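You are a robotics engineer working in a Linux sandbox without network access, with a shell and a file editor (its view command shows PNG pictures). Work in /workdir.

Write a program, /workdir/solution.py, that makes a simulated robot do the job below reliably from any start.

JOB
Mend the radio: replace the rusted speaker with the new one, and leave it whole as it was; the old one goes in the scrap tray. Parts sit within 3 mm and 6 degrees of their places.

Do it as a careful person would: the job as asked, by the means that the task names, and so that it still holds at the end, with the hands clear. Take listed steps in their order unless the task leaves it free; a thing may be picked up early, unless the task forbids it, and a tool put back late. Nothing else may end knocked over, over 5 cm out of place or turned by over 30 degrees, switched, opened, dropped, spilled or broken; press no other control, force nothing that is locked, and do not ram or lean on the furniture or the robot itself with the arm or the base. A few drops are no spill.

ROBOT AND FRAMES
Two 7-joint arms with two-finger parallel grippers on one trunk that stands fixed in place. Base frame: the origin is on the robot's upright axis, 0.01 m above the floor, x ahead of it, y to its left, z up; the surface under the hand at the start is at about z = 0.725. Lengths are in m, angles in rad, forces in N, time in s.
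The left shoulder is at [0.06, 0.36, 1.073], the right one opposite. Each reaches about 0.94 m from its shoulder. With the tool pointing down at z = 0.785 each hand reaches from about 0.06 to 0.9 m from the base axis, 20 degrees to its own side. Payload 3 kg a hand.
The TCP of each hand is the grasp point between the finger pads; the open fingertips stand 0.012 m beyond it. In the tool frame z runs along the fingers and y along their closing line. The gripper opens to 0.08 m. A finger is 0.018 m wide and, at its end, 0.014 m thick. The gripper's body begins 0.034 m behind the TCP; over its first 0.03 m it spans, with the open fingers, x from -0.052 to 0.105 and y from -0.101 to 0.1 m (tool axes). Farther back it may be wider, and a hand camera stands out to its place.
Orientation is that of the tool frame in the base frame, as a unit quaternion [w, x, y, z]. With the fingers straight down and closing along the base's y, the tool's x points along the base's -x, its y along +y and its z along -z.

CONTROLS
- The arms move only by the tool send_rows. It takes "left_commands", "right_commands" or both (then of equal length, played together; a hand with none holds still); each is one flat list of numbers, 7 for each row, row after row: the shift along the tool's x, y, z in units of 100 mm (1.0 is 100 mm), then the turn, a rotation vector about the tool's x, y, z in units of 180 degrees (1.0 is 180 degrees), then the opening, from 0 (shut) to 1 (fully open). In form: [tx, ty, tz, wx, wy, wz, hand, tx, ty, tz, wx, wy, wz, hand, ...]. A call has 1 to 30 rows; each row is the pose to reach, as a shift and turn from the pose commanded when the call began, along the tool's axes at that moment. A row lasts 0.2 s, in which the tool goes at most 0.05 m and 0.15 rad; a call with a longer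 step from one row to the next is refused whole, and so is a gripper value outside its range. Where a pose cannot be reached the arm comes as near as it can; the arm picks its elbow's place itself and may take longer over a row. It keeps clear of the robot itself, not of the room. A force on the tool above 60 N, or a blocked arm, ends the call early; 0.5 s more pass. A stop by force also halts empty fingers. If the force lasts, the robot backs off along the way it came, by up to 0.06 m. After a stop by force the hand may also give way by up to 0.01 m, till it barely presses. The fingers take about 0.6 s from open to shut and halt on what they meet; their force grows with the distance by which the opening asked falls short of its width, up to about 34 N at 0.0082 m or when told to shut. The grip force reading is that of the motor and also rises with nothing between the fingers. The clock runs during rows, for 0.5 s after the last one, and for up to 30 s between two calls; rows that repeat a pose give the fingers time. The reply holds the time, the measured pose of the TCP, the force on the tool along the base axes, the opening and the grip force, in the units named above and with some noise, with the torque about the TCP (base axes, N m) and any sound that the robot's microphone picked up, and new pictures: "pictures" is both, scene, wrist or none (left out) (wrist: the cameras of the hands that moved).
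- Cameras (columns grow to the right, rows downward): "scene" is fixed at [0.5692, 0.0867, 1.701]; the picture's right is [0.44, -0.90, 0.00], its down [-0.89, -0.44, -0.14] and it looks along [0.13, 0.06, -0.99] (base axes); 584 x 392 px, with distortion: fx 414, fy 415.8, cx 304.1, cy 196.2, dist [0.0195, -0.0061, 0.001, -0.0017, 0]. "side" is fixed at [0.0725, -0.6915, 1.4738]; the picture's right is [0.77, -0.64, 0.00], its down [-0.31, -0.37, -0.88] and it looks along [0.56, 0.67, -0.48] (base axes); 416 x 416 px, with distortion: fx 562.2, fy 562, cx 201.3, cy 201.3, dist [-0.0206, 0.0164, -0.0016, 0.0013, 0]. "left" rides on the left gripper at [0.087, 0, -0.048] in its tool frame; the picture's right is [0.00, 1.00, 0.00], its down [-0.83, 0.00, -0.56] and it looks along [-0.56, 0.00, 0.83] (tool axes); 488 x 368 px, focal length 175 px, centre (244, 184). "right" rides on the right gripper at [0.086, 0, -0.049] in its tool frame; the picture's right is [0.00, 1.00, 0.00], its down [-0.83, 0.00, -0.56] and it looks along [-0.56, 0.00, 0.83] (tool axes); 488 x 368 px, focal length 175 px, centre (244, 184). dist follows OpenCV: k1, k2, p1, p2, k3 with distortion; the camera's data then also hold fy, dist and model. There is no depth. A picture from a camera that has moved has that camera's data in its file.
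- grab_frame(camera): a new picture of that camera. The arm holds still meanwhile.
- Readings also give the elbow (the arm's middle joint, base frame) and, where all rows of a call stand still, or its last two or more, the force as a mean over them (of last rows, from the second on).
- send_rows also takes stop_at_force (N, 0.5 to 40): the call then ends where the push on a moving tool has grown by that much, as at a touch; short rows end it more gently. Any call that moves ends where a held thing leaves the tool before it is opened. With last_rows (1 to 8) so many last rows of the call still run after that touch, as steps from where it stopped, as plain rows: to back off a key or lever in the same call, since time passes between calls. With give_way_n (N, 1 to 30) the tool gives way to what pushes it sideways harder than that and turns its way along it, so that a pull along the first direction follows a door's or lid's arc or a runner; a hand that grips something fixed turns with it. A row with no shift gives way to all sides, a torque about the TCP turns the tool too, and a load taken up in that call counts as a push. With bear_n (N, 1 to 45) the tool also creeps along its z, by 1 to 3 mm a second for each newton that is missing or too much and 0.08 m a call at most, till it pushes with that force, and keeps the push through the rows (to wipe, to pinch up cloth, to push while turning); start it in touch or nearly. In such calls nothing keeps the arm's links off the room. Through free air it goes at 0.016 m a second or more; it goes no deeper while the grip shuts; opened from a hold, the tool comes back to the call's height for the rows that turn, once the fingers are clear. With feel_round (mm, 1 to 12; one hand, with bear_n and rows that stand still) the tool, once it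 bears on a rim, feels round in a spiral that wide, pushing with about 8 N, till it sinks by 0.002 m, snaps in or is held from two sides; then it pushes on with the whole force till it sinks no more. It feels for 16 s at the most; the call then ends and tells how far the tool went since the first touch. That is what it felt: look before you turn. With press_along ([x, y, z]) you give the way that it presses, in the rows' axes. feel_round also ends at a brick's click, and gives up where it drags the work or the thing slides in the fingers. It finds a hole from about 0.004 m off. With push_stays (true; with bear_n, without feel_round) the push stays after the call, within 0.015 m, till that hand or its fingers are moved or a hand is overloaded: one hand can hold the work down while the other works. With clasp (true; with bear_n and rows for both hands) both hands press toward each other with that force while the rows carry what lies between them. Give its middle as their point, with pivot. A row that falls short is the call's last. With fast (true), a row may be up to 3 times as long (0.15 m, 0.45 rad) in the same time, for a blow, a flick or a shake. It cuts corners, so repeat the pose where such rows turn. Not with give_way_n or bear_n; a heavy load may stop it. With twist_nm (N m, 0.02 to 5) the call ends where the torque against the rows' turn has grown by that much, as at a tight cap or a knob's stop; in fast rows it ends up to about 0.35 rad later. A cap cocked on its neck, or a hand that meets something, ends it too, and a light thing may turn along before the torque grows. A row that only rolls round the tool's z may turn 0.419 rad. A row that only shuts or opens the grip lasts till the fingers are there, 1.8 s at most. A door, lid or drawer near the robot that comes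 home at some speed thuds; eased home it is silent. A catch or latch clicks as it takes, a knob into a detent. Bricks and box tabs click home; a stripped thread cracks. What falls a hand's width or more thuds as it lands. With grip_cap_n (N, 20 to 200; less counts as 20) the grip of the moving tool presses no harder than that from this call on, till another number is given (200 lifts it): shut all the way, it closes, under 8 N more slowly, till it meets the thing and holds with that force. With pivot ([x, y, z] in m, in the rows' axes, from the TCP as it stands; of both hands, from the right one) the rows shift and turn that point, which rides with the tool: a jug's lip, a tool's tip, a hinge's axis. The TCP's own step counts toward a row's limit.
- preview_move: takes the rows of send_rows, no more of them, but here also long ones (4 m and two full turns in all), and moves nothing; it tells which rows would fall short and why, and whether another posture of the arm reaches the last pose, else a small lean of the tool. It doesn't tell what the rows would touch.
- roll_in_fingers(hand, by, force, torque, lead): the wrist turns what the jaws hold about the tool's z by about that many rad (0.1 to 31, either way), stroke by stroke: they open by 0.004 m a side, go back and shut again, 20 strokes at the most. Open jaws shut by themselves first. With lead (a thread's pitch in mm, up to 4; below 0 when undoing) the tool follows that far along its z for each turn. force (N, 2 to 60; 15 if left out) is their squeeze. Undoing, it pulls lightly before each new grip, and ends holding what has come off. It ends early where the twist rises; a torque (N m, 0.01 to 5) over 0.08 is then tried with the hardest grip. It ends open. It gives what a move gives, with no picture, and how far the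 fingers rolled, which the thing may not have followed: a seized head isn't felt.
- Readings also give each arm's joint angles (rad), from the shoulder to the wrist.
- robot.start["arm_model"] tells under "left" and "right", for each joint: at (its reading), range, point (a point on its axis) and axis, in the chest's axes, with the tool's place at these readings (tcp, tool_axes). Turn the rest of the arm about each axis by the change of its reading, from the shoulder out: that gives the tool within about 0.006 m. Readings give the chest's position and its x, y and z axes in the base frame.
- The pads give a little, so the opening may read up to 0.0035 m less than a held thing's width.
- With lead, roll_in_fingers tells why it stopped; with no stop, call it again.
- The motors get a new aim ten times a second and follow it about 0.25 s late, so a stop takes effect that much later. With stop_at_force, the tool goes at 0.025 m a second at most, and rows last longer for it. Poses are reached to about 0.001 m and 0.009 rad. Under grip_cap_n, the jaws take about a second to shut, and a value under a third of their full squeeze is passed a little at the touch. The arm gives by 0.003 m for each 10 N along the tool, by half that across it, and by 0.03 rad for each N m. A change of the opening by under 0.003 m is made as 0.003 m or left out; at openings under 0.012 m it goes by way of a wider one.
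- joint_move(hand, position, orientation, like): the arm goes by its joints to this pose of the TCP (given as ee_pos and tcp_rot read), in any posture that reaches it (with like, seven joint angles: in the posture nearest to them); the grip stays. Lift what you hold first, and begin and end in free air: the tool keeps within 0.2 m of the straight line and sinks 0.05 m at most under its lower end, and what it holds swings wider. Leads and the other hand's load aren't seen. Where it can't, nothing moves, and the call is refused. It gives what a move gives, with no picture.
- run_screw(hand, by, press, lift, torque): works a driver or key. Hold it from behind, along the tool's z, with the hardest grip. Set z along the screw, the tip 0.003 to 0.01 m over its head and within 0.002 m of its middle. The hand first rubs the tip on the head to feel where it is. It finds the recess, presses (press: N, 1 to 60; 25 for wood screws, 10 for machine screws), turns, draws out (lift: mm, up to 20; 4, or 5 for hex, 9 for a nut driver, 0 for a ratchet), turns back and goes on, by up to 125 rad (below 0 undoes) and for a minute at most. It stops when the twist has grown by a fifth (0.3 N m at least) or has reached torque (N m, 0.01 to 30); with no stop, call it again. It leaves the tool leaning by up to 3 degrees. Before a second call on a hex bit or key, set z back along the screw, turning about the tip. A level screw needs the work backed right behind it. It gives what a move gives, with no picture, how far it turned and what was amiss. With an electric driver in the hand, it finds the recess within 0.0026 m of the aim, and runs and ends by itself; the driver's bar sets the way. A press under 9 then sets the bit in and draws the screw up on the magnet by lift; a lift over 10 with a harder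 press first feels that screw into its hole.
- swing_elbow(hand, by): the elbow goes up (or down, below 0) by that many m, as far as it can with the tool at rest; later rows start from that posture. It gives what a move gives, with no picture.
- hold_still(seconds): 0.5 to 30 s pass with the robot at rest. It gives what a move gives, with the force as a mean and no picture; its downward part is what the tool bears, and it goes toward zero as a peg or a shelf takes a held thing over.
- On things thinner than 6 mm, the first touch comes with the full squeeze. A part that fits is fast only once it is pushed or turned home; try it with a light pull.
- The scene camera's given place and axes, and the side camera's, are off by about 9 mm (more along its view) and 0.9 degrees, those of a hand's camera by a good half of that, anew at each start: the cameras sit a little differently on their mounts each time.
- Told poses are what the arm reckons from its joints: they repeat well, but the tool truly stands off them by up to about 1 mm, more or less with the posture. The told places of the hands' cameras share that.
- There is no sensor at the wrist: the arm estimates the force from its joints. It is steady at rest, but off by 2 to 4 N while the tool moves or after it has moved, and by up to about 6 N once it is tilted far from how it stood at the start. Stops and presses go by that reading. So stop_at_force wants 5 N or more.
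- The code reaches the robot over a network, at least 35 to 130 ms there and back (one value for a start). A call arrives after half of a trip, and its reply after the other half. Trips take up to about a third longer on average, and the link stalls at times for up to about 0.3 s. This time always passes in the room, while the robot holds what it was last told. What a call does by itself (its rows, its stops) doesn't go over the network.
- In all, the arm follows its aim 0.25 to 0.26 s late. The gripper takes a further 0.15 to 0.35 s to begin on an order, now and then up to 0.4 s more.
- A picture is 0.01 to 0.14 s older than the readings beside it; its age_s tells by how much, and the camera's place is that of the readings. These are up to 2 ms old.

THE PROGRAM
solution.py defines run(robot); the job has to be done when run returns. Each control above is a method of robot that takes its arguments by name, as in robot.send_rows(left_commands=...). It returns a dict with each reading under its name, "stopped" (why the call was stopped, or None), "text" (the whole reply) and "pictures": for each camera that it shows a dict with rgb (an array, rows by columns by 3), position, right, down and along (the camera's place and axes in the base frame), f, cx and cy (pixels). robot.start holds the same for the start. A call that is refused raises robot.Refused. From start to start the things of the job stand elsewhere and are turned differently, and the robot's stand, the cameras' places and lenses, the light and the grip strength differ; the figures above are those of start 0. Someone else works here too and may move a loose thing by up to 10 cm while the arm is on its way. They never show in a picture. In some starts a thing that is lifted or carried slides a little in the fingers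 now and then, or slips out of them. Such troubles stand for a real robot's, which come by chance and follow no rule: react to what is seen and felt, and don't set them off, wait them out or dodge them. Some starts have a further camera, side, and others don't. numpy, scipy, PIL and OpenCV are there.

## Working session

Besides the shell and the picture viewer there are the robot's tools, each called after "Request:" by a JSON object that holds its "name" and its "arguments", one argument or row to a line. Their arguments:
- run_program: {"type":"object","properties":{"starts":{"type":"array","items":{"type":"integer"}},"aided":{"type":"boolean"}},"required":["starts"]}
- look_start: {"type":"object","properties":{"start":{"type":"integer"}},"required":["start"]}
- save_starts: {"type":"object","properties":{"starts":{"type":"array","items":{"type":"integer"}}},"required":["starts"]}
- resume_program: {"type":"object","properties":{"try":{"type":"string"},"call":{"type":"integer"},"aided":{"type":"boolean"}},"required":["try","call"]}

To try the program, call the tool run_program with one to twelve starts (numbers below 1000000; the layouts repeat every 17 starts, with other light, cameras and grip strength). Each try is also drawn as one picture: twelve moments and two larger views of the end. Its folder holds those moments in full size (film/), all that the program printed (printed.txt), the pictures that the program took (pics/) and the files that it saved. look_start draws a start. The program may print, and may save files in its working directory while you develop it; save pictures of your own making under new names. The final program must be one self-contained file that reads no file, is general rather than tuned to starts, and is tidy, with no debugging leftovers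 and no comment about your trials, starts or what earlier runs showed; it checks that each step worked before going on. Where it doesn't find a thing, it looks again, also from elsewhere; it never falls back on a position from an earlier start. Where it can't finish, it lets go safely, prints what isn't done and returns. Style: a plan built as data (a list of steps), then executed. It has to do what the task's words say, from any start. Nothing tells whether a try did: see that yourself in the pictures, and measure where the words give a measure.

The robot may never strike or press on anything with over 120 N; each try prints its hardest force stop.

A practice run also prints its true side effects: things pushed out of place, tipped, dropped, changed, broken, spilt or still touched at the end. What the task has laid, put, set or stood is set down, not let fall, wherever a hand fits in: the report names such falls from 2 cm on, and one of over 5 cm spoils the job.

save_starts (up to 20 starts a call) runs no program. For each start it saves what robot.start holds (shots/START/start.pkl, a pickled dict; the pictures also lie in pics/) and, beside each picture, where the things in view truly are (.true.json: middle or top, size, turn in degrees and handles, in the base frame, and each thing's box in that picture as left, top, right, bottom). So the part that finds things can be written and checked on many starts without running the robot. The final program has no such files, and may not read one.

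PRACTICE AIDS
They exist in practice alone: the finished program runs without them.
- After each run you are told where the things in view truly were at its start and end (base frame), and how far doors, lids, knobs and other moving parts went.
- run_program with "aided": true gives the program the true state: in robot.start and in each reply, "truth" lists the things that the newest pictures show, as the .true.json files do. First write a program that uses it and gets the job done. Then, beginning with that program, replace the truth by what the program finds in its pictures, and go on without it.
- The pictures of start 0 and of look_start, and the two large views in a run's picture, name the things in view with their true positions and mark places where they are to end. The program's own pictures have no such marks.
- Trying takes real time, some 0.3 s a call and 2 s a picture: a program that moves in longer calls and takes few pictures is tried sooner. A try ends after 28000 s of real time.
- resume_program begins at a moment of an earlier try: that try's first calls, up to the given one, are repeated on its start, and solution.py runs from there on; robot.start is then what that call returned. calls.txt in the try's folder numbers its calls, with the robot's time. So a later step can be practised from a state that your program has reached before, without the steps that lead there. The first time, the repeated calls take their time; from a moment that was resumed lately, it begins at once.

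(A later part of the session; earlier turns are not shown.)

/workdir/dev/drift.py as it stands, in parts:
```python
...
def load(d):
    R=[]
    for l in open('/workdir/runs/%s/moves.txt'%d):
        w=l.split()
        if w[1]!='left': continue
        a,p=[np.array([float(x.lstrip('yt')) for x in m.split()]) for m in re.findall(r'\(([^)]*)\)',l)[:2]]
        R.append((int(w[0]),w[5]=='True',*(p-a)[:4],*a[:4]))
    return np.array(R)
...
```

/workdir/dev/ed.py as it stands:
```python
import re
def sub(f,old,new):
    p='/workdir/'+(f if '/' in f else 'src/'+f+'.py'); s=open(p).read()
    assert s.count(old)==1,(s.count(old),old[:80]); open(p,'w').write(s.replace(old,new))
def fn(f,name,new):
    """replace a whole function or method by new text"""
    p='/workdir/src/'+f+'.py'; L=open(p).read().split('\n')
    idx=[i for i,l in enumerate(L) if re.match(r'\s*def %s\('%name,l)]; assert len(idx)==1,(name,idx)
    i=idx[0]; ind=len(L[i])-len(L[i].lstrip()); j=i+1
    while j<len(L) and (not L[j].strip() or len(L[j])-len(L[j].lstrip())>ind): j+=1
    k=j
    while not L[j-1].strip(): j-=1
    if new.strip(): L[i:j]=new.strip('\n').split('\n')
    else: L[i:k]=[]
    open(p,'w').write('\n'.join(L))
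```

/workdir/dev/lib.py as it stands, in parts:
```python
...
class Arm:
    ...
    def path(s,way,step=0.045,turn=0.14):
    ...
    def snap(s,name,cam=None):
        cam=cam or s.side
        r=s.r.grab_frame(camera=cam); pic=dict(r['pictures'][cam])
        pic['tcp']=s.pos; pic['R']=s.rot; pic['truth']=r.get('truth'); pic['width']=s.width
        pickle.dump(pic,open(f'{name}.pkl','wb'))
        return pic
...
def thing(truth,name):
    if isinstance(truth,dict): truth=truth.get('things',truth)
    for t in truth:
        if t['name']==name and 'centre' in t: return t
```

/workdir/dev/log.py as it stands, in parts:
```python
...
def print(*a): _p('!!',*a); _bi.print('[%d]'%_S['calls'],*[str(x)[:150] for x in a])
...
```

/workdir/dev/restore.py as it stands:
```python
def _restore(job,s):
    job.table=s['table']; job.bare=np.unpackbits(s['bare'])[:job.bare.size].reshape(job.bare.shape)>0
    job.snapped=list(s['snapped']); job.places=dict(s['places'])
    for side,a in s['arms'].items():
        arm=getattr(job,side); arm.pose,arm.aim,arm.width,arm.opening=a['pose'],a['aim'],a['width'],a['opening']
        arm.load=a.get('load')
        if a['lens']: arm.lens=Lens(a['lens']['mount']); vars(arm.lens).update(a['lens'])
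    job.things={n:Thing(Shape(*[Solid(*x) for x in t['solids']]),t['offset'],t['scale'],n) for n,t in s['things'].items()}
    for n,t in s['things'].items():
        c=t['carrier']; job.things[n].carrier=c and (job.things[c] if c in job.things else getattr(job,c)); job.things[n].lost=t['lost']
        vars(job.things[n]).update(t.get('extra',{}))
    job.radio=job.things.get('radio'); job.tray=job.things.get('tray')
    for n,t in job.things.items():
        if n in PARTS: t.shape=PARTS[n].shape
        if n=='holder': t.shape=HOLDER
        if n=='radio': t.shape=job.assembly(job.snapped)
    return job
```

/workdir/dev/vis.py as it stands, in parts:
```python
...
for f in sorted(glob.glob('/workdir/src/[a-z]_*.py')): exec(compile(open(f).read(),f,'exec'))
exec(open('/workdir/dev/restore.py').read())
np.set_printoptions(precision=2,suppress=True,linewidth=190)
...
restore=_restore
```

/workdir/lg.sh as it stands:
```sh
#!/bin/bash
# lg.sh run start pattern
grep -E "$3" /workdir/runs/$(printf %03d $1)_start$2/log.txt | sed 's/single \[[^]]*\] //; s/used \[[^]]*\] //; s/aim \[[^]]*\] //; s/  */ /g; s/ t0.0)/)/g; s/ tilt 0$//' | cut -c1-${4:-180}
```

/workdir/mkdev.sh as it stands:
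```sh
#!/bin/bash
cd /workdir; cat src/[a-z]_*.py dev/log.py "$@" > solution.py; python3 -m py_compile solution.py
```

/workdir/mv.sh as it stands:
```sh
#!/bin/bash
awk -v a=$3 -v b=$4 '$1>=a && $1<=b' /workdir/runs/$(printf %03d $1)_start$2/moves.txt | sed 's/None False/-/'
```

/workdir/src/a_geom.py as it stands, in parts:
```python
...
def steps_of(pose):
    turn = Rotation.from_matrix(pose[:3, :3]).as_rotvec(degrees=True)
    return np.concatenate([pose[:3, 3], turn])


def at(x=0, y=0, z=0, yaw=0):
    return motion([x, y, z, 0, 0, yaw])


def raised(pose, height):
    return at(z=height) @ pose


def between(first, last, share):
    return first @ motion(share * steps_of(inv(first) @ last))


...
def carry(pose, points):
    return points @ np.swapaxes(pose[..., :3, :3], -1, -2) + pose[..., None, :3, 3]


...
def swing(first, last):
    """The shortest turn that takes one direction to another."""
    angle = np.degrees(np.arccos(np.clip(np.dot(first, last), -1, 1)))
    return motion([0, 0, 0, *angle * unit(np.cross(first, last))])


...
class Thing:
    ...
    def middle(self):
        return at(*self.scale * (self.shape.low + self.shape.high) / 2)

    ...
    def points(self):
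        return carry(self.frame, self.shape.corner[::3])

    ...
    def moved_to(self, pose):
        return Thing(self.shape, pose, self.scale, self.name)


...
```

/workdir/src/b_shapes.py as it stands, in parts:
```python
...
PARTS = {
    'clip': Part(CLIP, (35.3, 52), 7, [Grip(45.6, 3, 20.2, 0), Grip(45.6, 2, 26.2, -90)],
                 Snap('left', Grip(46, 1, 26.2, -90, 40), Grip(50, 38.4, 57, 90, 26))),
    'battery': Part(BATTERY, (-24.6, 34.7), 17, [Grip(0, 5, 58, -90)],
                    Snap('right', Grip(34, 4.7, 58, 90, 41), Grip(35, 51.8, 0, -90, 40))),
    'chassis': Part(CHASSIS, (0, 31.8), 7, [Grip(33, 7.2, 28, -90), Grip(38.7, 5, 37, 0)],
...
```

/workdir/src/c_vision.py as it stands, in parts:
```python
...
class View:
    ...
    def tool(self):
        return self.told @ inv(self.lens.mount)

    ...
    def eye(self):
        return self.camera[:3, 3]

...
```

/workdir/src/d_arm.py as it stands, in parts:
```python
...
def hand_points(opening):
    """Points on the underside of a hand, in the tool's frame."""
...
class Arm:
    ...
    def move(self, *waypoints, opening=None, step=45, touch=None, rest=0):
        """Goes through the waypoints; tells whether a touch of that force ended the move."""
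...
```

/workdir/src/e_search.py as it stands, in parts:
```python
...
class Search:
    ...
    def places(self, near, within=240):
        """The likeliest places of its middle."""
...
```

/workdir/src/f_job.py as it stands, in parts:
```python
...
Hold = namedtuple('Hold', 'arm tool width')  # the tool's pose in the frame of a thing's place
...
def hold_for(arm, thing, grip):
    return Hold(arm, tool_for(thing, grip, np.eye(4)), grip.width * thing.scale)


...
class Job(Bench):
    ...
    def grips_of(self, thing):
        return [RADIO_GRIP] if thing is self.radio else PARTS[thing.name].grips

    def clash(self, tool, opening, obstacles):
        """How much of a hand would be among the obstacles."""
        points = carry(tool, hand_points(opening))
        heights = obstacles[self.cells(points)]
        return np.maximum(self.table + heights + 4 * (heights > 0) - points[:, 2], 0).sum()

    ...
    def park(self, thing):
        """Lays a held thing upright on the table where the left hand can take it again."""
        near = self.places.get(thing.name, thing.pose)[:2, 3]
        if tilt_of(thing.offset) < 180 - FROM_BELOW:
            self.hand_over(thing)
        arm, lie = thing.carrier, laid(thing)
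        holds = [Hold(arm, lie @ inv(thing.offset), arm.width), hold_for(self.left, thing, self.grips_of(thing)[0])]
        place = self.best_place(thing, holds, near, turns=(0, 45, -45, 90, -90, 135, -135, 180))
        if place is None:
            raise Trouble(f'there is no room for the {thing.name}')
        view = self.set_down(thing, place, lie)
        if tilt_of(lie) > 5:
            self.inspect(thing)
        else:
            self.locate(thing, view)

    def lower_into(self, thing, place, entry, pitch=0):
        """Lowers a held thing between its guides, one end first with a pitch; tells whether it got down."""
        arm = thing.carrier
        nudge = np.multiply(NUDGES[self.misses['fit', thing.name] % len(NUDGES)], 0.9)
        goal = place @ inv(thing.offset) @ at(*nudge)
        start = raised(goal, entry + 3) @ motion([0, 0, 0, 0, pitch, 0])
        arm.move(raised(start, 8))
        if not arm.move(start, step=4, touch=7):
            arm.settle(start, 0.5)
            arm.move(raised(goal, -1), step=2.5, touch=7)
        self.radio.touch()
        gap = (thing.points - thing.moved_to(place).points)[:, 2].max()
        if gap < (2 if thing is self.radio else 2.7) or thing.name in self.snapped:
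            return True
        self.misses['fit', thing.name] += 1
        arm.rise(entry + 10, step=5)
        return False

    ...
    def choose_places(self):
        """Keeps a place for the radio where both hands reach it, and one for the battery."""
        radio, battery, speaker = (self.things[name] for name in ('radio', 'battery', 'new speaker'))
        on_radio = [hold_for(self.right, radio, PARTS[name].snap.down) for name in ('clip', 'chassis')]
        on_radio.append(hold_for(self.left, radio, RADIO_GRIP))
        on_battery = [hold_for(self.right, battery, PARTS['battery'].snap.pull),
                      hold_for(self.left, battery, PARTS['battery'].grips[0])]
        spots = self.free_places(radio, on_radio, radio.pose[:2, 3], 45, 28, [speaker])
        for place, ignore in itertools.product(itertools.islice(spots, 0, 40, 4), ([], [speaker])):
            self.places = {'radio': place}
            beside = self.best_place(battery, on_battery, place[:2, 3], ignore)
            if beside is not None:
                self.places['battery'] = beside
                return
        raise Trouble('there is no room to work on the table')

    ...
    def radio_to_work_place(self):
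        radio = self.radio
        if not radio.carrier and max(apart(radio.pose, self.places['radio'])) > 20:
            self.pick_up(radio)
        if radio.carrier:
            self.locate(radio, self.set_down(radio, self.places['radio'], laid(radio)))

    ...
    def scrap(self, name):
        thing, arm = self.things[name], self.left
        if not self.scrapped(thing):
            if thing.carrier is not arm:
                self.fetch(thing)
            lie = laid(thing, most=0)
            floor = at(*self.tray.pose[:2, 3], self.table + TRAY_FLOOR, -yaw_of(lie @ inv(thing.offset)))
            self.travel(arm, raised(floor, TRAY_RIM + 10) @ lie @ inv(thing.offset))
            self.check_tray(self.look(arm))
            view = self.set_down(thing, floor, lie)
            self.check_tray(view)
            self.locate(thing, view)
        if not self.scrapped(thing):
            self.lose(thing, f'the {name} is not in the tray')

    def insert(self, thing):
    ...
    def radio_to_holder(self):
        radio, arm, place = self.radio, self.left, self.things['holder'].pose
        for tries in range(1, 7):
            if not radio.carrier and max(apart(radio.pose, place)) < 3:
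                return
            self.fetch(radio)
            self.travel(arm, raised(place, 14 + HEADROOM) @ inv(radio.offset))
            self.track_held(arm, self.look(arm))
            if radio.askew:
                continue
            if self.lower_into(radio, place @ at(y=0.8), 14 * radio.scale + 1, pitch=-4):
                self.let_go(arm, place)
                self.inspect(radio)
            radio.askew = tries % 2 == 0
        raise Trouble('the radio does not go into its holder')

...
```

```bash
cd /workdir; cat > tmp/e.py <<'EOF'
import sys; sys.path.insert(0,'/workdir/dev')
from ed import *
fn('f_job','laid','''
def hold_on(thing):
    return Hold(thing.carrier, inv(thing.offset), thing.carrier.width)


def laid(thing, hold, most=1):
    """The pose in which a held thing meets a floor: as nearly upright as the hand allows, or less."""
    hand = hand_points(hold.width + 20)
    for share in np.linspace(most, 0, 16):
        pose = between(swing(hold.tool[:3, 2] + 1e-6, (0, 0, -1)), np.eye(4), share)
        pose = at(*-(pose @ thing.middle)[:2, 3] + thing.middle[:2, 3]) @ pose
        lowest = thing.moved_to(pose).points[:, 2].min()
        under = lowest - (carry(pose @ hold.tool, hand)[:, 2] - 4 * (hand[:, 2] < -30)).min()
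        if under < 9:
            break
    return raised(pose, max(under, 0) - lowest)
''')
sub('f_job','''        arm, lie = thing.carrier, laid(thing)
        holds = [Hold(arm, lie @ inv(thing.offset), arm.width), hold_for(self.left, thing, self.grips_of(thing)[0])]
''','''        lie, holds = laid(thing, hold_on(thing)), self.parking_holds(thing, hold_on(thing))
''')
sub('f_job','''    def clash(self, tool''','''    def parking_holds(self, thing, hold):
        """How a hand with this hold would lay a thing down, and how the left one would take it again."""
        return [hold._replace(tool=laid(thing, hold) @ hold.tool),
                hold_for(self.left, thing, self.grips_of(thing)[0])]

    def clash(self, tool''')
sub('f_job','''        on_battery = [hold_for(self.right, battery, PARTS['battery'].snap.pull),
                      hold_for(self.left, battery, PARTS['battery'].grips[0])]
''','''        on_battery = self.parking_holds(battery, hold_for(self.right, battery, PARTS['battery'].snap.pull))
''')
sub('f_job',"self.places['radio'], laid(radio))","self.places['radio'], laid(radio, hold_on(radio)))")
sub('f_job',"laid(thing, most=0)","laid(thing, hold_on(thing), most=0)")
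EOF
python3 tmp/e.py; grep -n 'laid(' src/*; cd dev; cat > t10.py <<'EOF'
from vis import *
from vis import _Fake
import time
for s in range(218,226):
    f=sorted(glob.glob('/workdir/runs/052_start%d/s0*.pkl'%s))[1]
    job=restore(Job(_Fake),pickle.load(open(f,'rb'))); t=time.time()
    job.choose_places(); print(s,{k:p[:2,3] for k,p in job.places.items()},round(time.time()-t,1))
b=job.things['battery']; print(steps_of(laid(b,hold_for(job.right,b,PARTS['battery'].snap.pull))))
EOF
python3 t10.py; grep -h 'STEP choose' ../runs/052*/log.txt
```

```text
src/f_job.py:25:def laid(thing, hold, most=1):
src/f_job.py:51:        return [hold._replace(tool=laid(thing, hold) @ hold.tool),
src/f_job.py:217:        lie, holds = laid(thing, hold_on(thing)), self.parking_holds(thing, hold_on(thing))
src/f_job.py:536:            self.locate(radio, self.set_down(radio, self.places['radio'], laid(radio, hold_on(radio))))
src/f_job.py:567:            lie = laid(thing, hold_on(thing), most=0)
218 {'radio': array([660., 128.]), 'battery': array([612., -24.])} 0.3
219 {'radio': array([692.,  88.]), 'battery': array([652., -48.])} 0.3
220 {'radio': array([652., 136.]), 'battery': array([628., -16.])} 0.3
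221 {'radio': array([692.,  88.]), 'battery': array([652., -48.])} 0.3
222 {'radio': array([692.,  88.]), 'battery': array([596., -48.])} 0.3
223 {'radio': array([692.,  88.]), 'battery': array([660., -48.])} 0.2
224 {'radio': array([692.,  80.]), 'battery': array([628., -56.])} 0.3
225 {'radio': array([684.,  96.]), 'battery': array([620., -64.])} 0.3
[-0.   -0.42  6.45 -2.73  0.   -0.  ]
  31  == STEP choose places t=49 real 51 cpu 8 rss 295 295
  31  == STEP choose places t=46 real 47 cpu 8 rss 280 259
  31  == STEP choose places t=48 real 60 cpu 8 rss 284 284
  31  == STEP choose places t=49 real 45 cpu 8 rss 293 293
  31  == STEP choose places t=48 real 38 cpu 8 rss 290 290
  31  == STEP choose places t=47 real 56 cpu 10 rss 290 290
  31  == STEP choose places t=49 real 55 cpu 8 rss 295 295
  31  == STEP choose places t=48 real 38 cpu 8 rss 293 293
```

```bash
cd /workdir; ./mkdev.sh
```

```text
(no output)
```

Request:
{"name": "run_program", "arguments": {
  "starts": [218,219,220,221,222,223,224,225],
  "aided": true
}}

```text
start 218: the program ran to its end; ended at 704 s after 426 calls; force stops 0; side effects: none; picture: runs/053_start218/film.png
truly, at the start (base frame, m): new speaker middle [0.641, 0.07, 0.75], turned -82.0 degrees; radio chassis middle [0.786, 0.219, 0.795], turned -92.0 degrees; flat battery pack middle [0.785, 0.193, 0.797], turned -92.0 degrees; belt clip middle [0.788, 0.256, 0.813], turned -92.0 degrees; scrap tray top [0.695, 0.443, 0.747], turned -92.0 degrees; scrap tray middle [0.695, 0.443, 0.755], turned -92.0 degrees; log book middle [0.593, -0.264, 0.752], turned -88.0 degrees; radio housing middle [0.787, 0.275, 0.783], turned -92.0 degrees
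truly, at the end (base frame, m): new speaker middle [0.787, 0.188, 0.762], turned -93.0 degrees; radio chassis middle [0.787, 0.22, 0.795], turned -92.0 degrees; flat battery pack middle [0.786, 0.194, 0.797], turned -93.0 degrees; belt clip middle [0.788, 0.257, 0.813], turned -92.0 degrees; rusted speaker middle [0.696, 0.446, 0.754], turned -90.0 degrees; scrap tray top [0.697, 0.443, 0.747], turned -92.0 degrees; scrap tray middle [0.697, 0.443, 0.755], turned -92.0 degrees; yellow t-shirt middle [0.777, -0.4, 0.748], its own corners (two of the hem, then the upper outer ends) [[0.999, -0.13, 0.745], [0.979, -0.627, 0.745], [0.639, -0.762, 0.746], [0.936, -0.109, 0.746]], the middle of its top edge [0.907, -0.493, 0.749], 61% lying open; log book middle [0.593, -0.264, 0.752], turned -88.0 degrees; radio housing middle [0.788, 0.276, 0.783], turned -92.0 degrees; torch middle [0.779, -0.751, 0.786], turned -92.0 degrees; earpiece case middle [0.859, -0.745, 0.755], turned -92.0 degrees
[275] lower_into ring False touch at [ 0.47 -1.01  9.48 -0.01 -0.15  0.25]
[426] The radio is mended.
calls 426 pics 76 sim 704 real 561

start 219: the program ran to its end; ended at 696 s after 437 calls; force stops 0; side effects: none; picture: runs/053_start219/film.png
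truly, at the start (base frame, m): new speaker middle [0.735, -0.079, 0.741], turned -118.0 degrees; radio chassis middle [0.815, 0.149, 0.781], turned -96.0 degrees; flat battery pack middle [0.813, 0.126, 0.783], turned -96.0 degrees; belt clip middle [0.819, 0.182, 0.797], turned -96.0 degrees; scrap tray top [0.739, 0.378, 0.738], turned -96.0 degrees; log book middle [0.589, -0.32, 0.743], turned -92.0 degrees; scrap tray middle [0.739, 0.378, 0.745], turned -96.0 degrees; yellow t-shirt middle [0.764, -0.468, 0.739], its own corners (two of the hem, then the upper outer ends) [[1.003, -0.213, 0.736], [0.95, -0.708, 0.736], [0.601, -0.82, 0.737], [0.942, -0.188, 0.737]], the middle of its top edge [0.887, -0.569, 0.74], 61% lying open
truly, at the end (base frame, m): new speaker middle [0.812, 0.121, 0.751], turned -110.0 degrees; radio chassis middle [0.815, 0.15, 0.781], turned -96.0 degrees; flat battery pack middle [0.813, 0.126, 0.783], turned -96.0 degrees; belt clip middle [0.819, 0.183, 0.797], turned -96.0 degrees; rusted speaker middle [0.738, 0.383, 0.744], turned -90.0 degrees; scrap tray top [0.739, 0.378, 0.738], turned -96.0 degrees; scrap tray middle [0.739, 0.378, 0.745], turned -96.0 degrees; yellow t-shirt middle [0.764, -0.468, 0.739], its own corners (two of the hem, then the upper outer ends) [[1.003, -0.213, 0.736], [0.95, -0.708, 0.736], [0.601, -0.82, 0.737], [0.942, -0.188, 0.737]], the middle of its top edge [0.887, -0.569, 0.74], 61% lying open; log book middle [0.589, -0.32, 0.743], turned -92.0 degrees; radio housing middle [0.819, 0.2, 0.77], turned -96.0 degrees
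[236] lower_into new speaker False touch at [ 0.82 -0.2   3.3  -0.01 -0.02  0.21]
[258] lower_into new speaker False touch at [ 0.57 -0.14  5.51 -0.   -0.15 -0.01]
[437] The radio is mended.
calls 437 pics 85 sim 696 real 530

start 220: the program ran to its end; ended at 656 s after 399 calls; force stops 0; side effects: none; picture: runs/053_start220/film.png
truly, at the start (base frame, m): new speaker middle [0.709, 0.02, 0.74], turned -65.0 degrees; radio chassis middle [0.774, 0.253, 0.784], turned -89.0 degrees; flat battery pack middle [0.774, 0.228, 0.786], turned -89.0 degrees; belt clip middle [0.774, 0.29, 0.801], turned -89.0 degrees; scrap tray top [0.671, 0.472, 0.737], turned -89.0 degrees; log book middle [0.605, -0.239, 0.741], turned -85.0 degrees; scrap tray middle [0.671, 0.472, 0.745], turned -89.0 degrees
truly, at the end (base frame, m): new speaker middle [0.775, 0.222, 0.751], turned -64.0 degrees; radio chassis middle [0.775, 0.254, 0.784], turned -89.0 degrees; flat battery pack middle [0.775, 0.229, 0.786], turned -89.0 degrees; belt clip middle [0.774, 0.29, 0.801], turned -90.0 degrees; rusted speaker middle [0.672, 0.474, 0.744], turned -90.0 degrees; scrap tray top [0.673, 0.472, 0.737], turned -89.0 degrees; scrap tray middle [0.673, 0.472, 0.745], turned -89.0 degrees; radio housing middle [0.772, 0.309, 0.772], turned -89.0 degrees; yellow t-shirt middle [0.796, -0.365, 0.738], its own corners (two of the hem, then the upper outer ends) [[1.004, -0.084, 0.735], [1.01, -0.582, 0.735], [0.676, -0.734, 0.736], [0.94, -0.066, 0.736]], the middle of its top edge [0.931, -0.451, 0.739], 61% lying open; log book middle [0.605, -0.239, 0.741], turned -85.0 degrees; torch middle [0.816, -0.716, 0.78], turned -89.0 degrees; earpiece case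 middle [0.896, -0.705, 0.744], turned -89.0 degrees
[399] The radio is mended.
calls 399 pics 72 sim 656 real 524

start 221: the program ran to its end; ended at 647 s after 398 calls; force stops 0; side effects: none; picture: runs/053_start221/film.png
truly, at the start (base frame, m): new speaker middle [0.674, 0.047, 0.732], turned -121.0 degrees; radio chassis middle [0.806, 0.1, 0.772], turned -100.0 degrees; flat battery pack middle [0.802, 0.077, 0.774], turned -100.0 degrees; belt clip middle [0.813, 0.133, 0.787], turned -100.0 degrees; scrap tray top [0.748, 0.334, 0.729], turned -100.0 degrees; log book middle [0.546, -0.35, 0.734], turned -96.0 degrees; scrap tray middle [0.748, 0.334, 0.736], turned -100.0 degrees; radio housing middle [0.814, 0.149, 0.761], turned -100.0 degrees
truly, at the end (base frame, m): new speaker middle [0.802, 0.073, 0.742], turned -121.0 degrees; radio chassis middle [0.806, 0.101, 0.772], turned -100.0 degrees; flat battery pack middle [0.802, 0.078, 0.774], turned -101.0 degrees; belt clip middle [0.812, 0.133, 0.787], turned -101.0 degrees; rusted speaker middle [0.747, 0.343, 0.735], turned -90.0 degrees; scrap tray top [0.749, 0.335, 0.729], turned -100.0 degrees; yellow t-shirt middle [0.709, -0.511, 0.73], its own corners (two of the hem, then the upper outer ends) [[0.967, -0.276, 0.727], [0.876, -0.765, 0.727], [0.52, -0.85, 0.728], [0.908, -0.246, 0.728]], the middle of its top edge [0.824, -0.622, 0.731], 61% lying open; log book middle [0.546, -0.35, 0.734], turned -96.0 degrees; scrap tray middle [0.749, 0.335, 0.736], turned -100.0 degrees; radio housing middle [0.814, 0.15, 0.761], turned -100.0 degrees
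[398] The radio is mended.
calls 398 pics 75 sim 647 real 513

start 222: the program ran to its end; ended at 638 s after 384 calls; force stops 0; side effects: none; picture: runs/053_start222/film.png
truly, at the start (base frame, m): new speaker middle [0.667, 0.008, 0.735], turned -93.0 degrees; radio chassis middle [0.81, 0.152, 0.775], turned -96.0 degrees; flat battery pack middle [0.808, 0.129, 0.776], turned -96.0 degrees; belt clip middle [0.813, 0.184, 0.79], turned -96.0 degrees; scrap tray top [0.732, 0.38, 0.733], turned -96.0 degrees; log book middle [0.587, -0.319, 0.738], turned -92.0 degrees
truly, at the end (base frame, m): new speaker middle [0.808, 0.125, 0.745], turned -96.0 degrees; radio chassis middle [0.81, 0.152, 0.775], turned -95.0 degrees; flat battery pack middle [0.808, 0.13, 0.776], turned -96.0 degrees; belt clip middle [0.814, 0.184, 0.79], turned -95.0 degrees; rusted speaker middle [0.733, 0.386, 0.739], turned -90.0 degrees; scrap tray top [0.732, 0.38, 0.733], turned -96.0 degrees; scrap tray middle [0.732, 0.38, 0.741], turned -96.0 degrees; yellow t-shirt middle [0.763, -0.466, 0.734], its own corners (two of the hem, then the upper outer ends) [[1.001, -0.209, 0.731], [0.951, -0.705, 0.731], [0.603, -0.819, 0.732], [0.94, -0.185, 0.732]], the middle of its top edge [0.888, -0.566, 0.735], 61% lying open; log book middle [0.587, -0.319, 0.738], turned -92.0 degrees; radio housing middle [0.814, 0.201, 0.764], turned -95.0 degrees; torch middle [0.744, -0.817, 0.775], turned -96.0 degrees; earpiece case middle [0.824, -0.815, 0.741], turned -96.0 degrees
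[384] The radio is mended.
calls 384 pics 75 sim 638 real 496

start 223: the program ran to its end; ended at 682 s after 427 calls; force stops 0; side effects: none; picture: runs/053_start223/film.png
truly, at the start (base frame, m): new speaker middle [0.824, -0.044, 0.743], turned -110.0 degrees; radio chassis middle [0.807, 0.122, 0.784], turned -99.0 degrees; flat battery pack middle [0.803, 0.098, 0.786], turned -99.0 degrees; belt clip middle [0.812, 0.156, 0.8], turned -99.0 degrees; scrap tray top [0.742, 0.355, 0.74], turned -99.0 degrees; log book middle [0.558, -0.335, 0.745], turned -95.0 degrees
truly, at the end (base frame, m): new speaker middle [0.802, 0.094, 0.753], turned -110.0 degrees; radio chassis middle [0.807, 0.123, 0.784], turned -99.0 degrees; flat battery pack middle [0.803, 0.099, 0.786], turned -99.0 degrees; belt clip middle [0.812, 0.156, 0.8], turned -99.0 degrees; rusted speaker middle [0.742, 0.361, 0.747], turned -90.0 degrees; scrap tray top [0.745, 0.355, 0.74], turned -99.0 degrees; yellow t-shirt middle [0.725, -0.492, 0.741], its own corners (two of the hem, then the upper outer ends) [[0.977, -0.249, 0.738], [0.899, -0.741, 0.738], [0.545, -0.835, 0.739], [0.917, -0.221, 0.739]], the middle of its top edge [0.843, -0.599, 0.742], 61% lying open; log book middle [0.558, -0.335, 0.745], turned -95.0 degrees; scrap tray middle [0.745, 0.355, 0.747], turned -99.0 degrees; radio housing middle [0.814, 0.174, 0.773], turned -99.0 degrees
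[391] lower_into radio False touch at [ 0.68 -0.88  2.8  -1.23 -0.03 -0.21]
[402] lower_into radio False touch at [ 0.22 -0.81  2.35 -0.92  0.    0.01]
[427] The radio is mended.
calls 427 pics 80 sim 682 real 561

start 224: the program ran to its end; ended at 688 s after 418 calls; force stops 0; side effects: none; picture: runs/053_start224/film.png
truly, at the start (base frame, m): new speaker middle [0.706, -0.091, 0.734], turned -126.0 degrees; radio chassis middle [0.815, 0.115, 0.776], turned -98.0 degrees; flat battery pack middle [0.811, 0.091, 0.778], turned -98.0 degrees; belt clip middle [0.82, 0.15, 0.793], turned -98.0 degrees; scrap tray top [0.748, 0.347, 0.732], turned -98.0 degrees; log book middle [0.57, -0.344, 0.737], turned -94.0 degrees
truly, at the end (base frame, m): new speaker middle [0.812, 0.086, 0.745], turned -126.0 degrees; radio chassis middle [0.815, 0.116, 0.776], turned -98.0 degrees; flat battery pack middle [0.812, 0.091, 0.778], turned -99.0 degrees; belt clip middle [0.82, 0.15, 0.793], turned -98.0 degrees; rusted speaker middle [0.746, 0.353, 0.738], turned -90.0 degrees; scrap tray top [0.748, 0.347, 0.732], turned -98.0 degrees; yellow t-shirt middle [0.739, -0.5, 0.732], its own corners (two of the hem, then the upper outer ends) [[0.989, -0.255, 0.729], [0.916, -0.747, 0.729], [0.562, -0.845, 0.73], [0.928, -0.227, 0.73]], the middle of its top edge [0.859, -0.606, 0.734], 61% lying open; log book middle [0.57, -0.344, 0.737], turned -94.0 degrees; scrap tray middle [0.748, 0.347, 0.739], turned -98.0 degrees; radio housing middle [0.821, 0.168, 0.765], turned -98.0 degrees
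[37] still v16 new speaker False e0.00 c-0.01 TRUE d[ 35.7 -76.4   0.4] yaw+0.0 tilt 0
[418] The radio is mended.
calls 418 pics 78 sim 688 real 529

start 225: the program ran to its end; ended at 728 s after 430 calls; force stops 0; side effects: none; picture: runs/053_start225/film.png
truly, at the start (base frame, m): new speaker middle [0.659, 0.029, 0.749], turned -80.0 degrees; radio chassis middle [0.808, 0.168, 0.793], turned -96.0 degrees; flat battery pack middle [0.805, 0.143, 0.794], turned -96.0 degrees; belt clip middle [0.811, 0.203, 0.809], turned -96.0 degrees; scrap tray top [0.73, 0.397, 0.747], turned -96.0 degrees; log book middle [0.584, -0.302, 0.751], turned -92.0 degrees; scrap tray middle [0.73, 0.397, 0.754], turned -96.0 degrees; radio housing middle [0.812, 0.221, 0.78], turned -96.0 degrees
truly, at the end (base frame, m): new speaker middle [0.805, 0.138, 0.76], turned -81.0 degrees; radio chassis middle [0.808, 0.168, 0.793], turned -96.0 degrees; flat battery pack middle [0.805, 0.144, 0.794], turned -96.0 degrees; belt clip middle [0.811, 0.204, 0.809], turned -96.0 degrees; rusted speaker middle [0.731, 0.402, 0.753], turned -90.0 degrees; scrap tray top [0.731, 0.397, 0.747], turned -96.0 degrees; scrap tray middle [0.731, 0.397, 0.754], turned -96.0 degrees; yellow t-shirt middle [0.759, -0.45, 0.747], its own corners (two of the hem, then the upper outer ends) [[0.998, -0.194, 0.744], [0.947, -0.689, 0.744], [0.599, -0.802, 0.745], [0.936, -0.169, 0.745]], the middle of its top edge [0.884, -0.55, 0.748], 61% lying open; log book middle [0.584, -0.302, 0.751], turned -92.0 degrees; radio housing middle [0.812, 0.222, 0.78], turned -96.0 degrees; torch middle [0.739, -0.8, 0.79], turned -96.0 degrees; earpiece case middle [0.82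, -0.798, 0.755], turned -96.0 degrees
[430] The radio is mended.
calls 430 pics 83 sim 728 real 562
```

```bash
cd /workdir; ./lg.sh 53 223 '.' 170 | sed -n '/radio to holder/,$p' | grep -E 'held|lower|let_go'; ./mv.sh 53 223 388 391;  ./mv.sh 53 223 400 402; ./lg.sh 53 223 'TABLE|tray|let_go|LAID' 130; grep -h 'STEP clear' runs/053*/log.txt; ./lg.sh 53 219 '.' 170 | sed -n '/put in new/,/put in ring/p'
```

```text
 387 held v74 radio wide [ 0.43 -0.12 0.51] e0.69 c0.27 e0.69 c0.27 TRUE d[ 0.5 -0.6 0.3] yaw-0.5 tilt 1
 391 !! lower_into radio False touch at [ 0.68 -0.88 2.8 -1.23 -0.03 -0.21]
 393 held v75 radio wide [ 0.26 0.01 -0.49] e0.69 c0.26 e0.68 c0.27 TRUE d[0.6 0.5 0.6] yaw-0.5 tilt 1
 402 !! lower_into radio False touch at [ 0.22 -0.81 2.35 -0.92 0. 0.01]
 404 let_go radio (691.9 88.2 736.6 y-9.2) held at [-0.06 0.23 0.46 0.37 0.11 0.01] push -1.9
 418 held v79 radio wide [-0.61 -0.17 0.64] e0.67 c0.27 e0.69 c0.27 TRUE d[ 0.4 -0.2 -0.1] yaw-0.7
 421 lower_into radio True touch at [-0.12 0.58 0.06 0.3 -0.14 -0.08]
 421 let_go radio (806.7 121.8 744.6 y-9.2) held at [-0.12 1.38 0.06 0.3 -0.14 -0.08] push -1.7
388 left lower_into 1 - aim (813.0 162.0 805.0 y-98.8 t4.4) pose (812.8 162.2 804.6 y-99.1 t4.6) F -1 -1 -3.5 w 61.4 j 0.1 1.1 0.3
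389 left lower_into 2 7 False aim (813.0 162.0 797.2 y-98.7 t4.4) pose (813.0 162.1 797.4 y-98.7 t4.5) F 0 -2 -2.8 w 61.4 j 0.1 1.1 0.3
390 left lower_into 8 7 False aim (813.3 161.9 779.5 y-98.8 t0.7) pose (813.8 161.7 781.6 y-98.9 t1.5) F 0 -1 3.5 w 61.4 j 0.1 1.2 0.3
391 left rise 5 - aim (813.3 161.9 803.8 y-98.8 t0.6) pose (813.3 161.9 803.3 y-98.9 t0.5) F -0 -0 -3.7 w 61.4 j 0.1 1.1 0.3
400 left settle 1 - aim (813.0 161.6 797.3 y-98.6 t4.2) pose (812.9 161.7 797.4 y-98.7 t4.3) F -0 -0 -2.3 w 61.4 j 0.1 1.1 0.3
401 left lower_into 8 7 False aim (813.1 161.5 779.6 y-98.6 t0.4) pose (813.2 161.3 781.5 y-98.6 t1.1) F 0 -1 2.1 w 61.4 j 0.1 1.2 0.3
402 left rise 5 - aim (813.1 161.6 803.7 y-98.6 t0.3) pose (813.2 161.8 802.9 y-98.6 t0.3) F 0 -0 -3.0 w 61.4 j 0.1 1.1 0.3
 17 TABLE 736.6 (655.6 240.4 898.2 y0.1 t0.3) [0.736]
 25 find_tray (740.8 361.1 736.6 y81.5) [64.11 46.5 22. ] TRUE d[-1.2 6.1 0.6] yaw-89.5
 42 let_go new speaker (604.1 32.2 736.6 y-9.2) held at [-0.08 0.01 -0.1 0.04 0.25 0.36] push 0.7
 57 let_go radio (692.1 87.9 736.6 y-9.2) held at [ 0.03 0.04 0.25 0.07 -0.07 -0.02] push -4.1
 87 LAID tilt 3 (586.9 -29.1 760.4 y-99.2 t37.4)
 89 let_go clip (580.7 -71.9 736.6 y-9.2) held at [ 0.31 0.3 -0.59 2.76 0.05 0.43] push -0.5
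 123 LAID tilt 3 (665.3 -23.3 761.5 y80.8 t38.0)
 125 let_go battery (660.5 -55.7 736.6 y-9.2) held at [ 0.01 -0.36 1.58 -2.6 -0.08 -0.03] push 1.6
 153 let_go chassis (692.4 528.5 736.6 y-9.2) held at [ 0.09 -0.04 0.16 -0.09 0.05 0.13] push -0.4
 167 let_go can (620.4 112.1 736.6 y-9.2) held at [ 0.02 0.03 0.08 0.12 -0.09 0. ] push -0.4
 182 let_go board (781.0 511.9 736.6 y-9.2) held at [ 0.06 -0. -0.45 -0.01 -0.23 0. ] push 0.2
 198 let_go ring (628.9 183.8 736.6 y-9.2) held at [ 0.06 0. -0.07 0. -0.23 0. ] push 0.7
 212 tray score 0.67
 214 let_go old speaker (741.7 360.6 740.6 y0.0) held at [ 0.04 0.04 -0.12 0.11 -0.24 -0.34] push -0.2
 218 tray score 0.66
 234 let_go new speaker (689.5 58.3 739.5 y-8.8) held at [-0.07 -0.2 0.48 0.22 0.1 -0.14] push 2.5
 252 let_go ring (689.5 56.6 743.3 y-8.7) held at [ 0.34 -0.01 0.05 -0.01 -0.05 0.28] push 2.2
 272 let_go board (694.4 84.7 753.0 y-8.3) held at [ 0.24 -0.31 0.21 0.07 0.06 0.04] push 2.4
 293 let_go can (693.8 83.5 754.9 y-8.3) held at [ 0.35 0.11 0.12 -0. -0.15 0.18] push 3.1
 312 let_go chassis (694.7 84.9 767.2 y-8.3) held at [ 1.35 0.03 0.6 -0.03 -0.15 0.17] push 3.8
 334 let_go battery (693.0 60.7 770.0 y-8.5) held at [ 0.46 -0.36 1.59 0.06 -0.07 0.03] push 3.7
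 368 let_go clip (699.8 118.0 786.6 y-8.0) held at [ 0.1 0.08 1.33 -0.06 -0.07 -0.06] push 4.4
 404 let_go radio (691.9 88.2 736.6 y-9.2) held at [-0.06 0.23 0.46 0.37 0.11 0.01] push -1.9
 421 let_go radio (806.7 121.8 744.6 y-9.2) held at [-0.12 1.38 0.06 0.3 -0.14 -0.08] push -1.7
 425  == STEP clear hands t=700 real 560 cpu 27 rss 406 279
 436  == STEP clear hands t=693 real 528 cpu 27 rss 402 307
 398  == STEP clear hands t=653 real 523 cpu 26 rss 421 304
 397  == STEP clear hands t=644 real 512 cpu 26 rss 403 301
 383  == STEP clear hands t=634 real 494 cpu 26 rss 408 364
 426  == STEP clear hands t=678 real 559 cpu 30 rss 424 302
 417  == STEP clear hands t=685 real 527 cpu 26 rss 423 289
 429  == STEP clear hands t=724 real 560 cpu 28 rss 408 365
 216 == STEP put in new speaker t=364 real 303 cpu 16 rss 337 256
 218 track v44 new speaker True (596.5 -119.6 735.0 y-6.5) joint [-0.06 0.47 -0. ] e0.98 c0.91 e0.98 c0.92 TRUE d[-0.5 0.4 -0.1] yaw+0.0
 220 settle left 0 [ 0.64 -0.09 0.3 -0.12 -0.11 -0.12] spare 79
 221 still v45 new speaker True e0.98 c0.89 TRUE d[-0.5 0.4 -0.1] yaw+0.0
 223 grasp new speaker left (0, 4, 21.7, 0, 0) dw -1.2 off [ 0.53 -0.18 0.22]
 226 held v46 new speaker wide [ 1.05 0.89 -9.54] e0.91 c0.62 e0.82 c0.62 TRUE d[-0.5 -0.4 0.4] yaw+0.0
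 226 track v46 radio True (694.4 88.7 735.0 y-6.5) joint [0.21 0.32 0.01] e0.52 c0.87 e0.89 c0.86 TRUE d[0.8 0.8 0.9] yaw-0.5
 234 settle left 6 [-0.17 0.41 -0.12 -0.01 0.02 0.21] spare 99
 236 !! lower_into new speaker False touch at [ 0.82 -0.2 3.3 -0.01 -0.02 0.21]
 238 held v47 new speaker wide [-1.38 4.41 -2.42] SLID e0.35 c0.53 e0.92 c0.68 TRUE d[ 2.2 -0.1 -0.8] yaw+0.0
 238 track v47 radio True (694.5 88.7 735.0 y-6.4) joint [0.13 0.02 0.11] e0.57 c0.89 e0.91 c0.85 TRUE d[0.9 0.9 0.9] yaw-0.4
 240 let_go new speaker (595.4 -104.4 735.0 y-6.3) held at [-0.03 -0.01 -0.44 -0.03 0.09 -0.04] push -0.5
 244 track v48 new speaker True (593.9 -104.2 735.0 y-6.3) joint [-1.49 0.08 0. ] e0.94 c0.87 e0.94 c0.87 TRUE d[-0.1 -0.2 -0.1] yaw+0.0
 246 track v49 new speaker True (593.9 -104.0 735.0 y-6.4) joint [-0.05 0.16 -0. ] e0.98 c0.89 e0.98 c0.89 TRUE d[-0.1 -0. -0.1] yaw+0.0
 248 settle left 0 [ 0.61 -0.2 0.4 0.11 -0.12 0.1 ] spare 91
 249 still v50 new speaker True e0.97 c0.92 TRUE d[-0.1 -0. -0.1] yaw+0.0
 251 grasp new speaker left (0, 4, 21.7, 0, 0) dw -1.2 off [ 0.21 -0.15 0.32]
 254 held v51 new speaker wide [ 2.18 -0.09 -7.66] e0.92 c0.64 e0.83 c0.66 TRUE d[0.2 0.2 0.2] yaw+0.0
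 254 track v51 radio True (694.6 88.6 735.0 y-6.4) joint [ 0.12 -0.11 -0.01] e0.91 c0.89 e0.91 c0.89 TRUE d[1. 0.7 0.9] yaw-0.4
 256 settle left 0 [ 0.23 0.17 -0.31 -0. 0.15 -0.01] spare 99
 258 !! lower_into new speaker False touch at [ 0.57 -0.14 5.51 -0. -0.15 -0.01]
 260 held v52 new speaker wide [-0.54 5.72 -0.59] SLID e0.25 c0.49 e0.96 c0.67 TRUE d[1.4 0.2 0.3] yaw+0.0
 260 track v52 radio True (694.9 88.4 735.0 y-6.2) joint [ 0.25 -0.11 0.2 ] e0.46 c0.85 e0.89 c0.85 TRUE d[1. 0.6 0.9] yaw-0.2
 262 let_go new speaker (595.6 -104.2 735.0 y-6.3) held at [-0.07 -0.03 -0.49 -0.06 0.18 -0.15] push -0.2
 266 track v53 new speaker True (595.1 -103.9 735.0 y-6.3) joint [-0.53 0.25 0. ] e0.96 c0.88 e0.96 c0.90 TRUE d[ 0.1 0.1 -0.1] yaw+0.0
 268 track v54 new speaker True (595.0 -104.0 735.0 y-6.2) joint [-0.13 -0.06 0. ] e0.97 c0.94 e0.97 c0.94 TRUE d[-0. 0. -0.1] yaw+0.0
 270 settle left 0 [-0.31 -0.43 -0.5 0.23 -0.01 -0.21] spare 90
 271 still v55 new speaker True e0.98 c0.90 TRUE d[-0. 0. -0.1] yaw+0.0
 273 grasp new speaker left (0, 4, 21.7, 0, 0) dw -1.2 off [-0.16 -0.04 -0.58]
 276 held v56 new speaker wide [-3.3 2.3 -3.73] e0.93 c0.68 e0.90 c0.67 TRUE d[ 0. -0. 0.6] yaw+0.0 tilt 1
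 276 track v56 radio True (694.9 88.4 735.0 y-6.2) joint [ 0.07 -0.03 -0.03] e0.92 c0.86 e0.92 c0.86 TRUE d[1.1 0.6 0.9] yaw-0.2
 278 settle left 0 [ 0.04 -0.24 -0.72 -0.23 0.04 0.28] spare 99
 279 lower_into new speaker True touch at [ 0.02 0.47 0.4 -0.23 -0.04 0.28]
 279 let_go new speaker (691.7 59.0 737.8 y-6.2) held at [ 0.02 0.47 0.4 -0.23 -0.04 0.28] push 1.1
 284 track v57 radio True (694.3 87.8 735.0 y-6.3) joint [-0.55 -0.66 -0.09] e0.82 c0.79 e0.85 c0.83 TRUE d[ 0.6 -0. 0.9] yaw-0.3
 284 track v57 new speaker True (691.2 58.8 737.8 y-6.3) joint [ 0.1 0.4 -0. ] e0.98 c0.47 e0.98 c0.52 TRUE d[ 0.2 -0.2 0.7] yaw+0.0
 284 == STEP put in ring t=456 real 368 cpu 20 rss 345 328
```

```bash
cd /workdir; cat > tmp/tr.py <<'EOF'
import glob,pickle,sys,numpy as np
for d in sys.argv[2:]:
    last=None
    for f in sorted(glob.glob('runs/%s/v*.pkl'%d)):
        p=pickle.load(open(f,'rb')); t=p['truth'].get(sys.argv[1])
        if t:
            c=np.array(t['centre'])*1000
            if last is not None and np.linalg.norm(c-last)>0.5: print(d,lf,'->',f[-8:-4],p['call'],(c-last).round(1))
            last=c; lf=(f[-8:-4],p['call'])
EOF
python3 tmp/tr.py 'scrap tray' 053_start223 053_start220 053_start218; ./mv.sh 53 223 210 218
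```

```text
053_start223 ('v042', 212) -> v043 218 [3. 0. 0.]
053_start220 ('v039', 208) -> v040 214 [2. 0. 0.]
053_start218 ('v042', 233) -> v043 239 [2. 0. 0.]
210 left rise 11 - aim (689.6 58.2 802.4 y-8.8 t0.1) pose (689.4 58.3 802.2 y-8.8 t0.2) F 1 -1 -1.4 w 20.1 j 0.4 0.8 0.1
211 left travel 21 - aim (741.3 361.0 789.3 y-0.1 t0.1) pose (741.9 360.9 788.2 y-0.3 t0.2) F 1 -1 -0.4 w 20.1 j -0.0 0.8 0.0
213 left travel 4 - aim (741.1 361.0 773.7 y-0.1 t0.1) pose (741.2 360.7 773.4 y-0.3 t0.2) F -1 -0 -0.9 w 20.1 j -0.0 0.8 0.0
214 left rise 6 7 True aim (741.1 361.0 757.6 y-0.1 t0.1) pose (741.9 360.6 757.6 y-0.3 t0.2) F 0 0 -0.2 w 20.1 j -0.0 0.9 0.0
215 left open_to 2 - aim (741.3 360.9 757.6 y-0.2 t0.1) pose (742.0 360.7 757.6 y-0.3 t0.4) F -1 1 0.1 w 36.3 j -0.0 0.9 0.0
216 left advance 6 - aim (741.3 360.8 802.4 y-0.2 t0.2) pose (741.4 360.5 802.0 y-0.3 t0.4) F 0 -2 -0.2 w 36.3 j -0.0 0.8 0.0
217 left open_to 2 - aim (741.3 360.8 802.4 y-0.3 t0.2) pose (741.4 360.8 802.2 y-0.3 t0.4) F -0 -1 0.0 w 0.0 j -0.0 0.8 0.0
```

```bash
cd /workdir; cat > tmp/e.py <<'EOF'
import sys; sys.path.insert(0,'/workdir/dev')
from ed import *
sub('f_job',"arm.move(raised(goal, -1), step=2.5, touch=7)","arm.move(raised(goal, 1.4), raised(goal, -1), step=2.5, touch=7)")
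sub('f_job',"place @ at(y=0.8)","place @ at(y=1)")
EOF
python3 tmp/e.py; ./mkdev.sh
```

```text
(no output)
```

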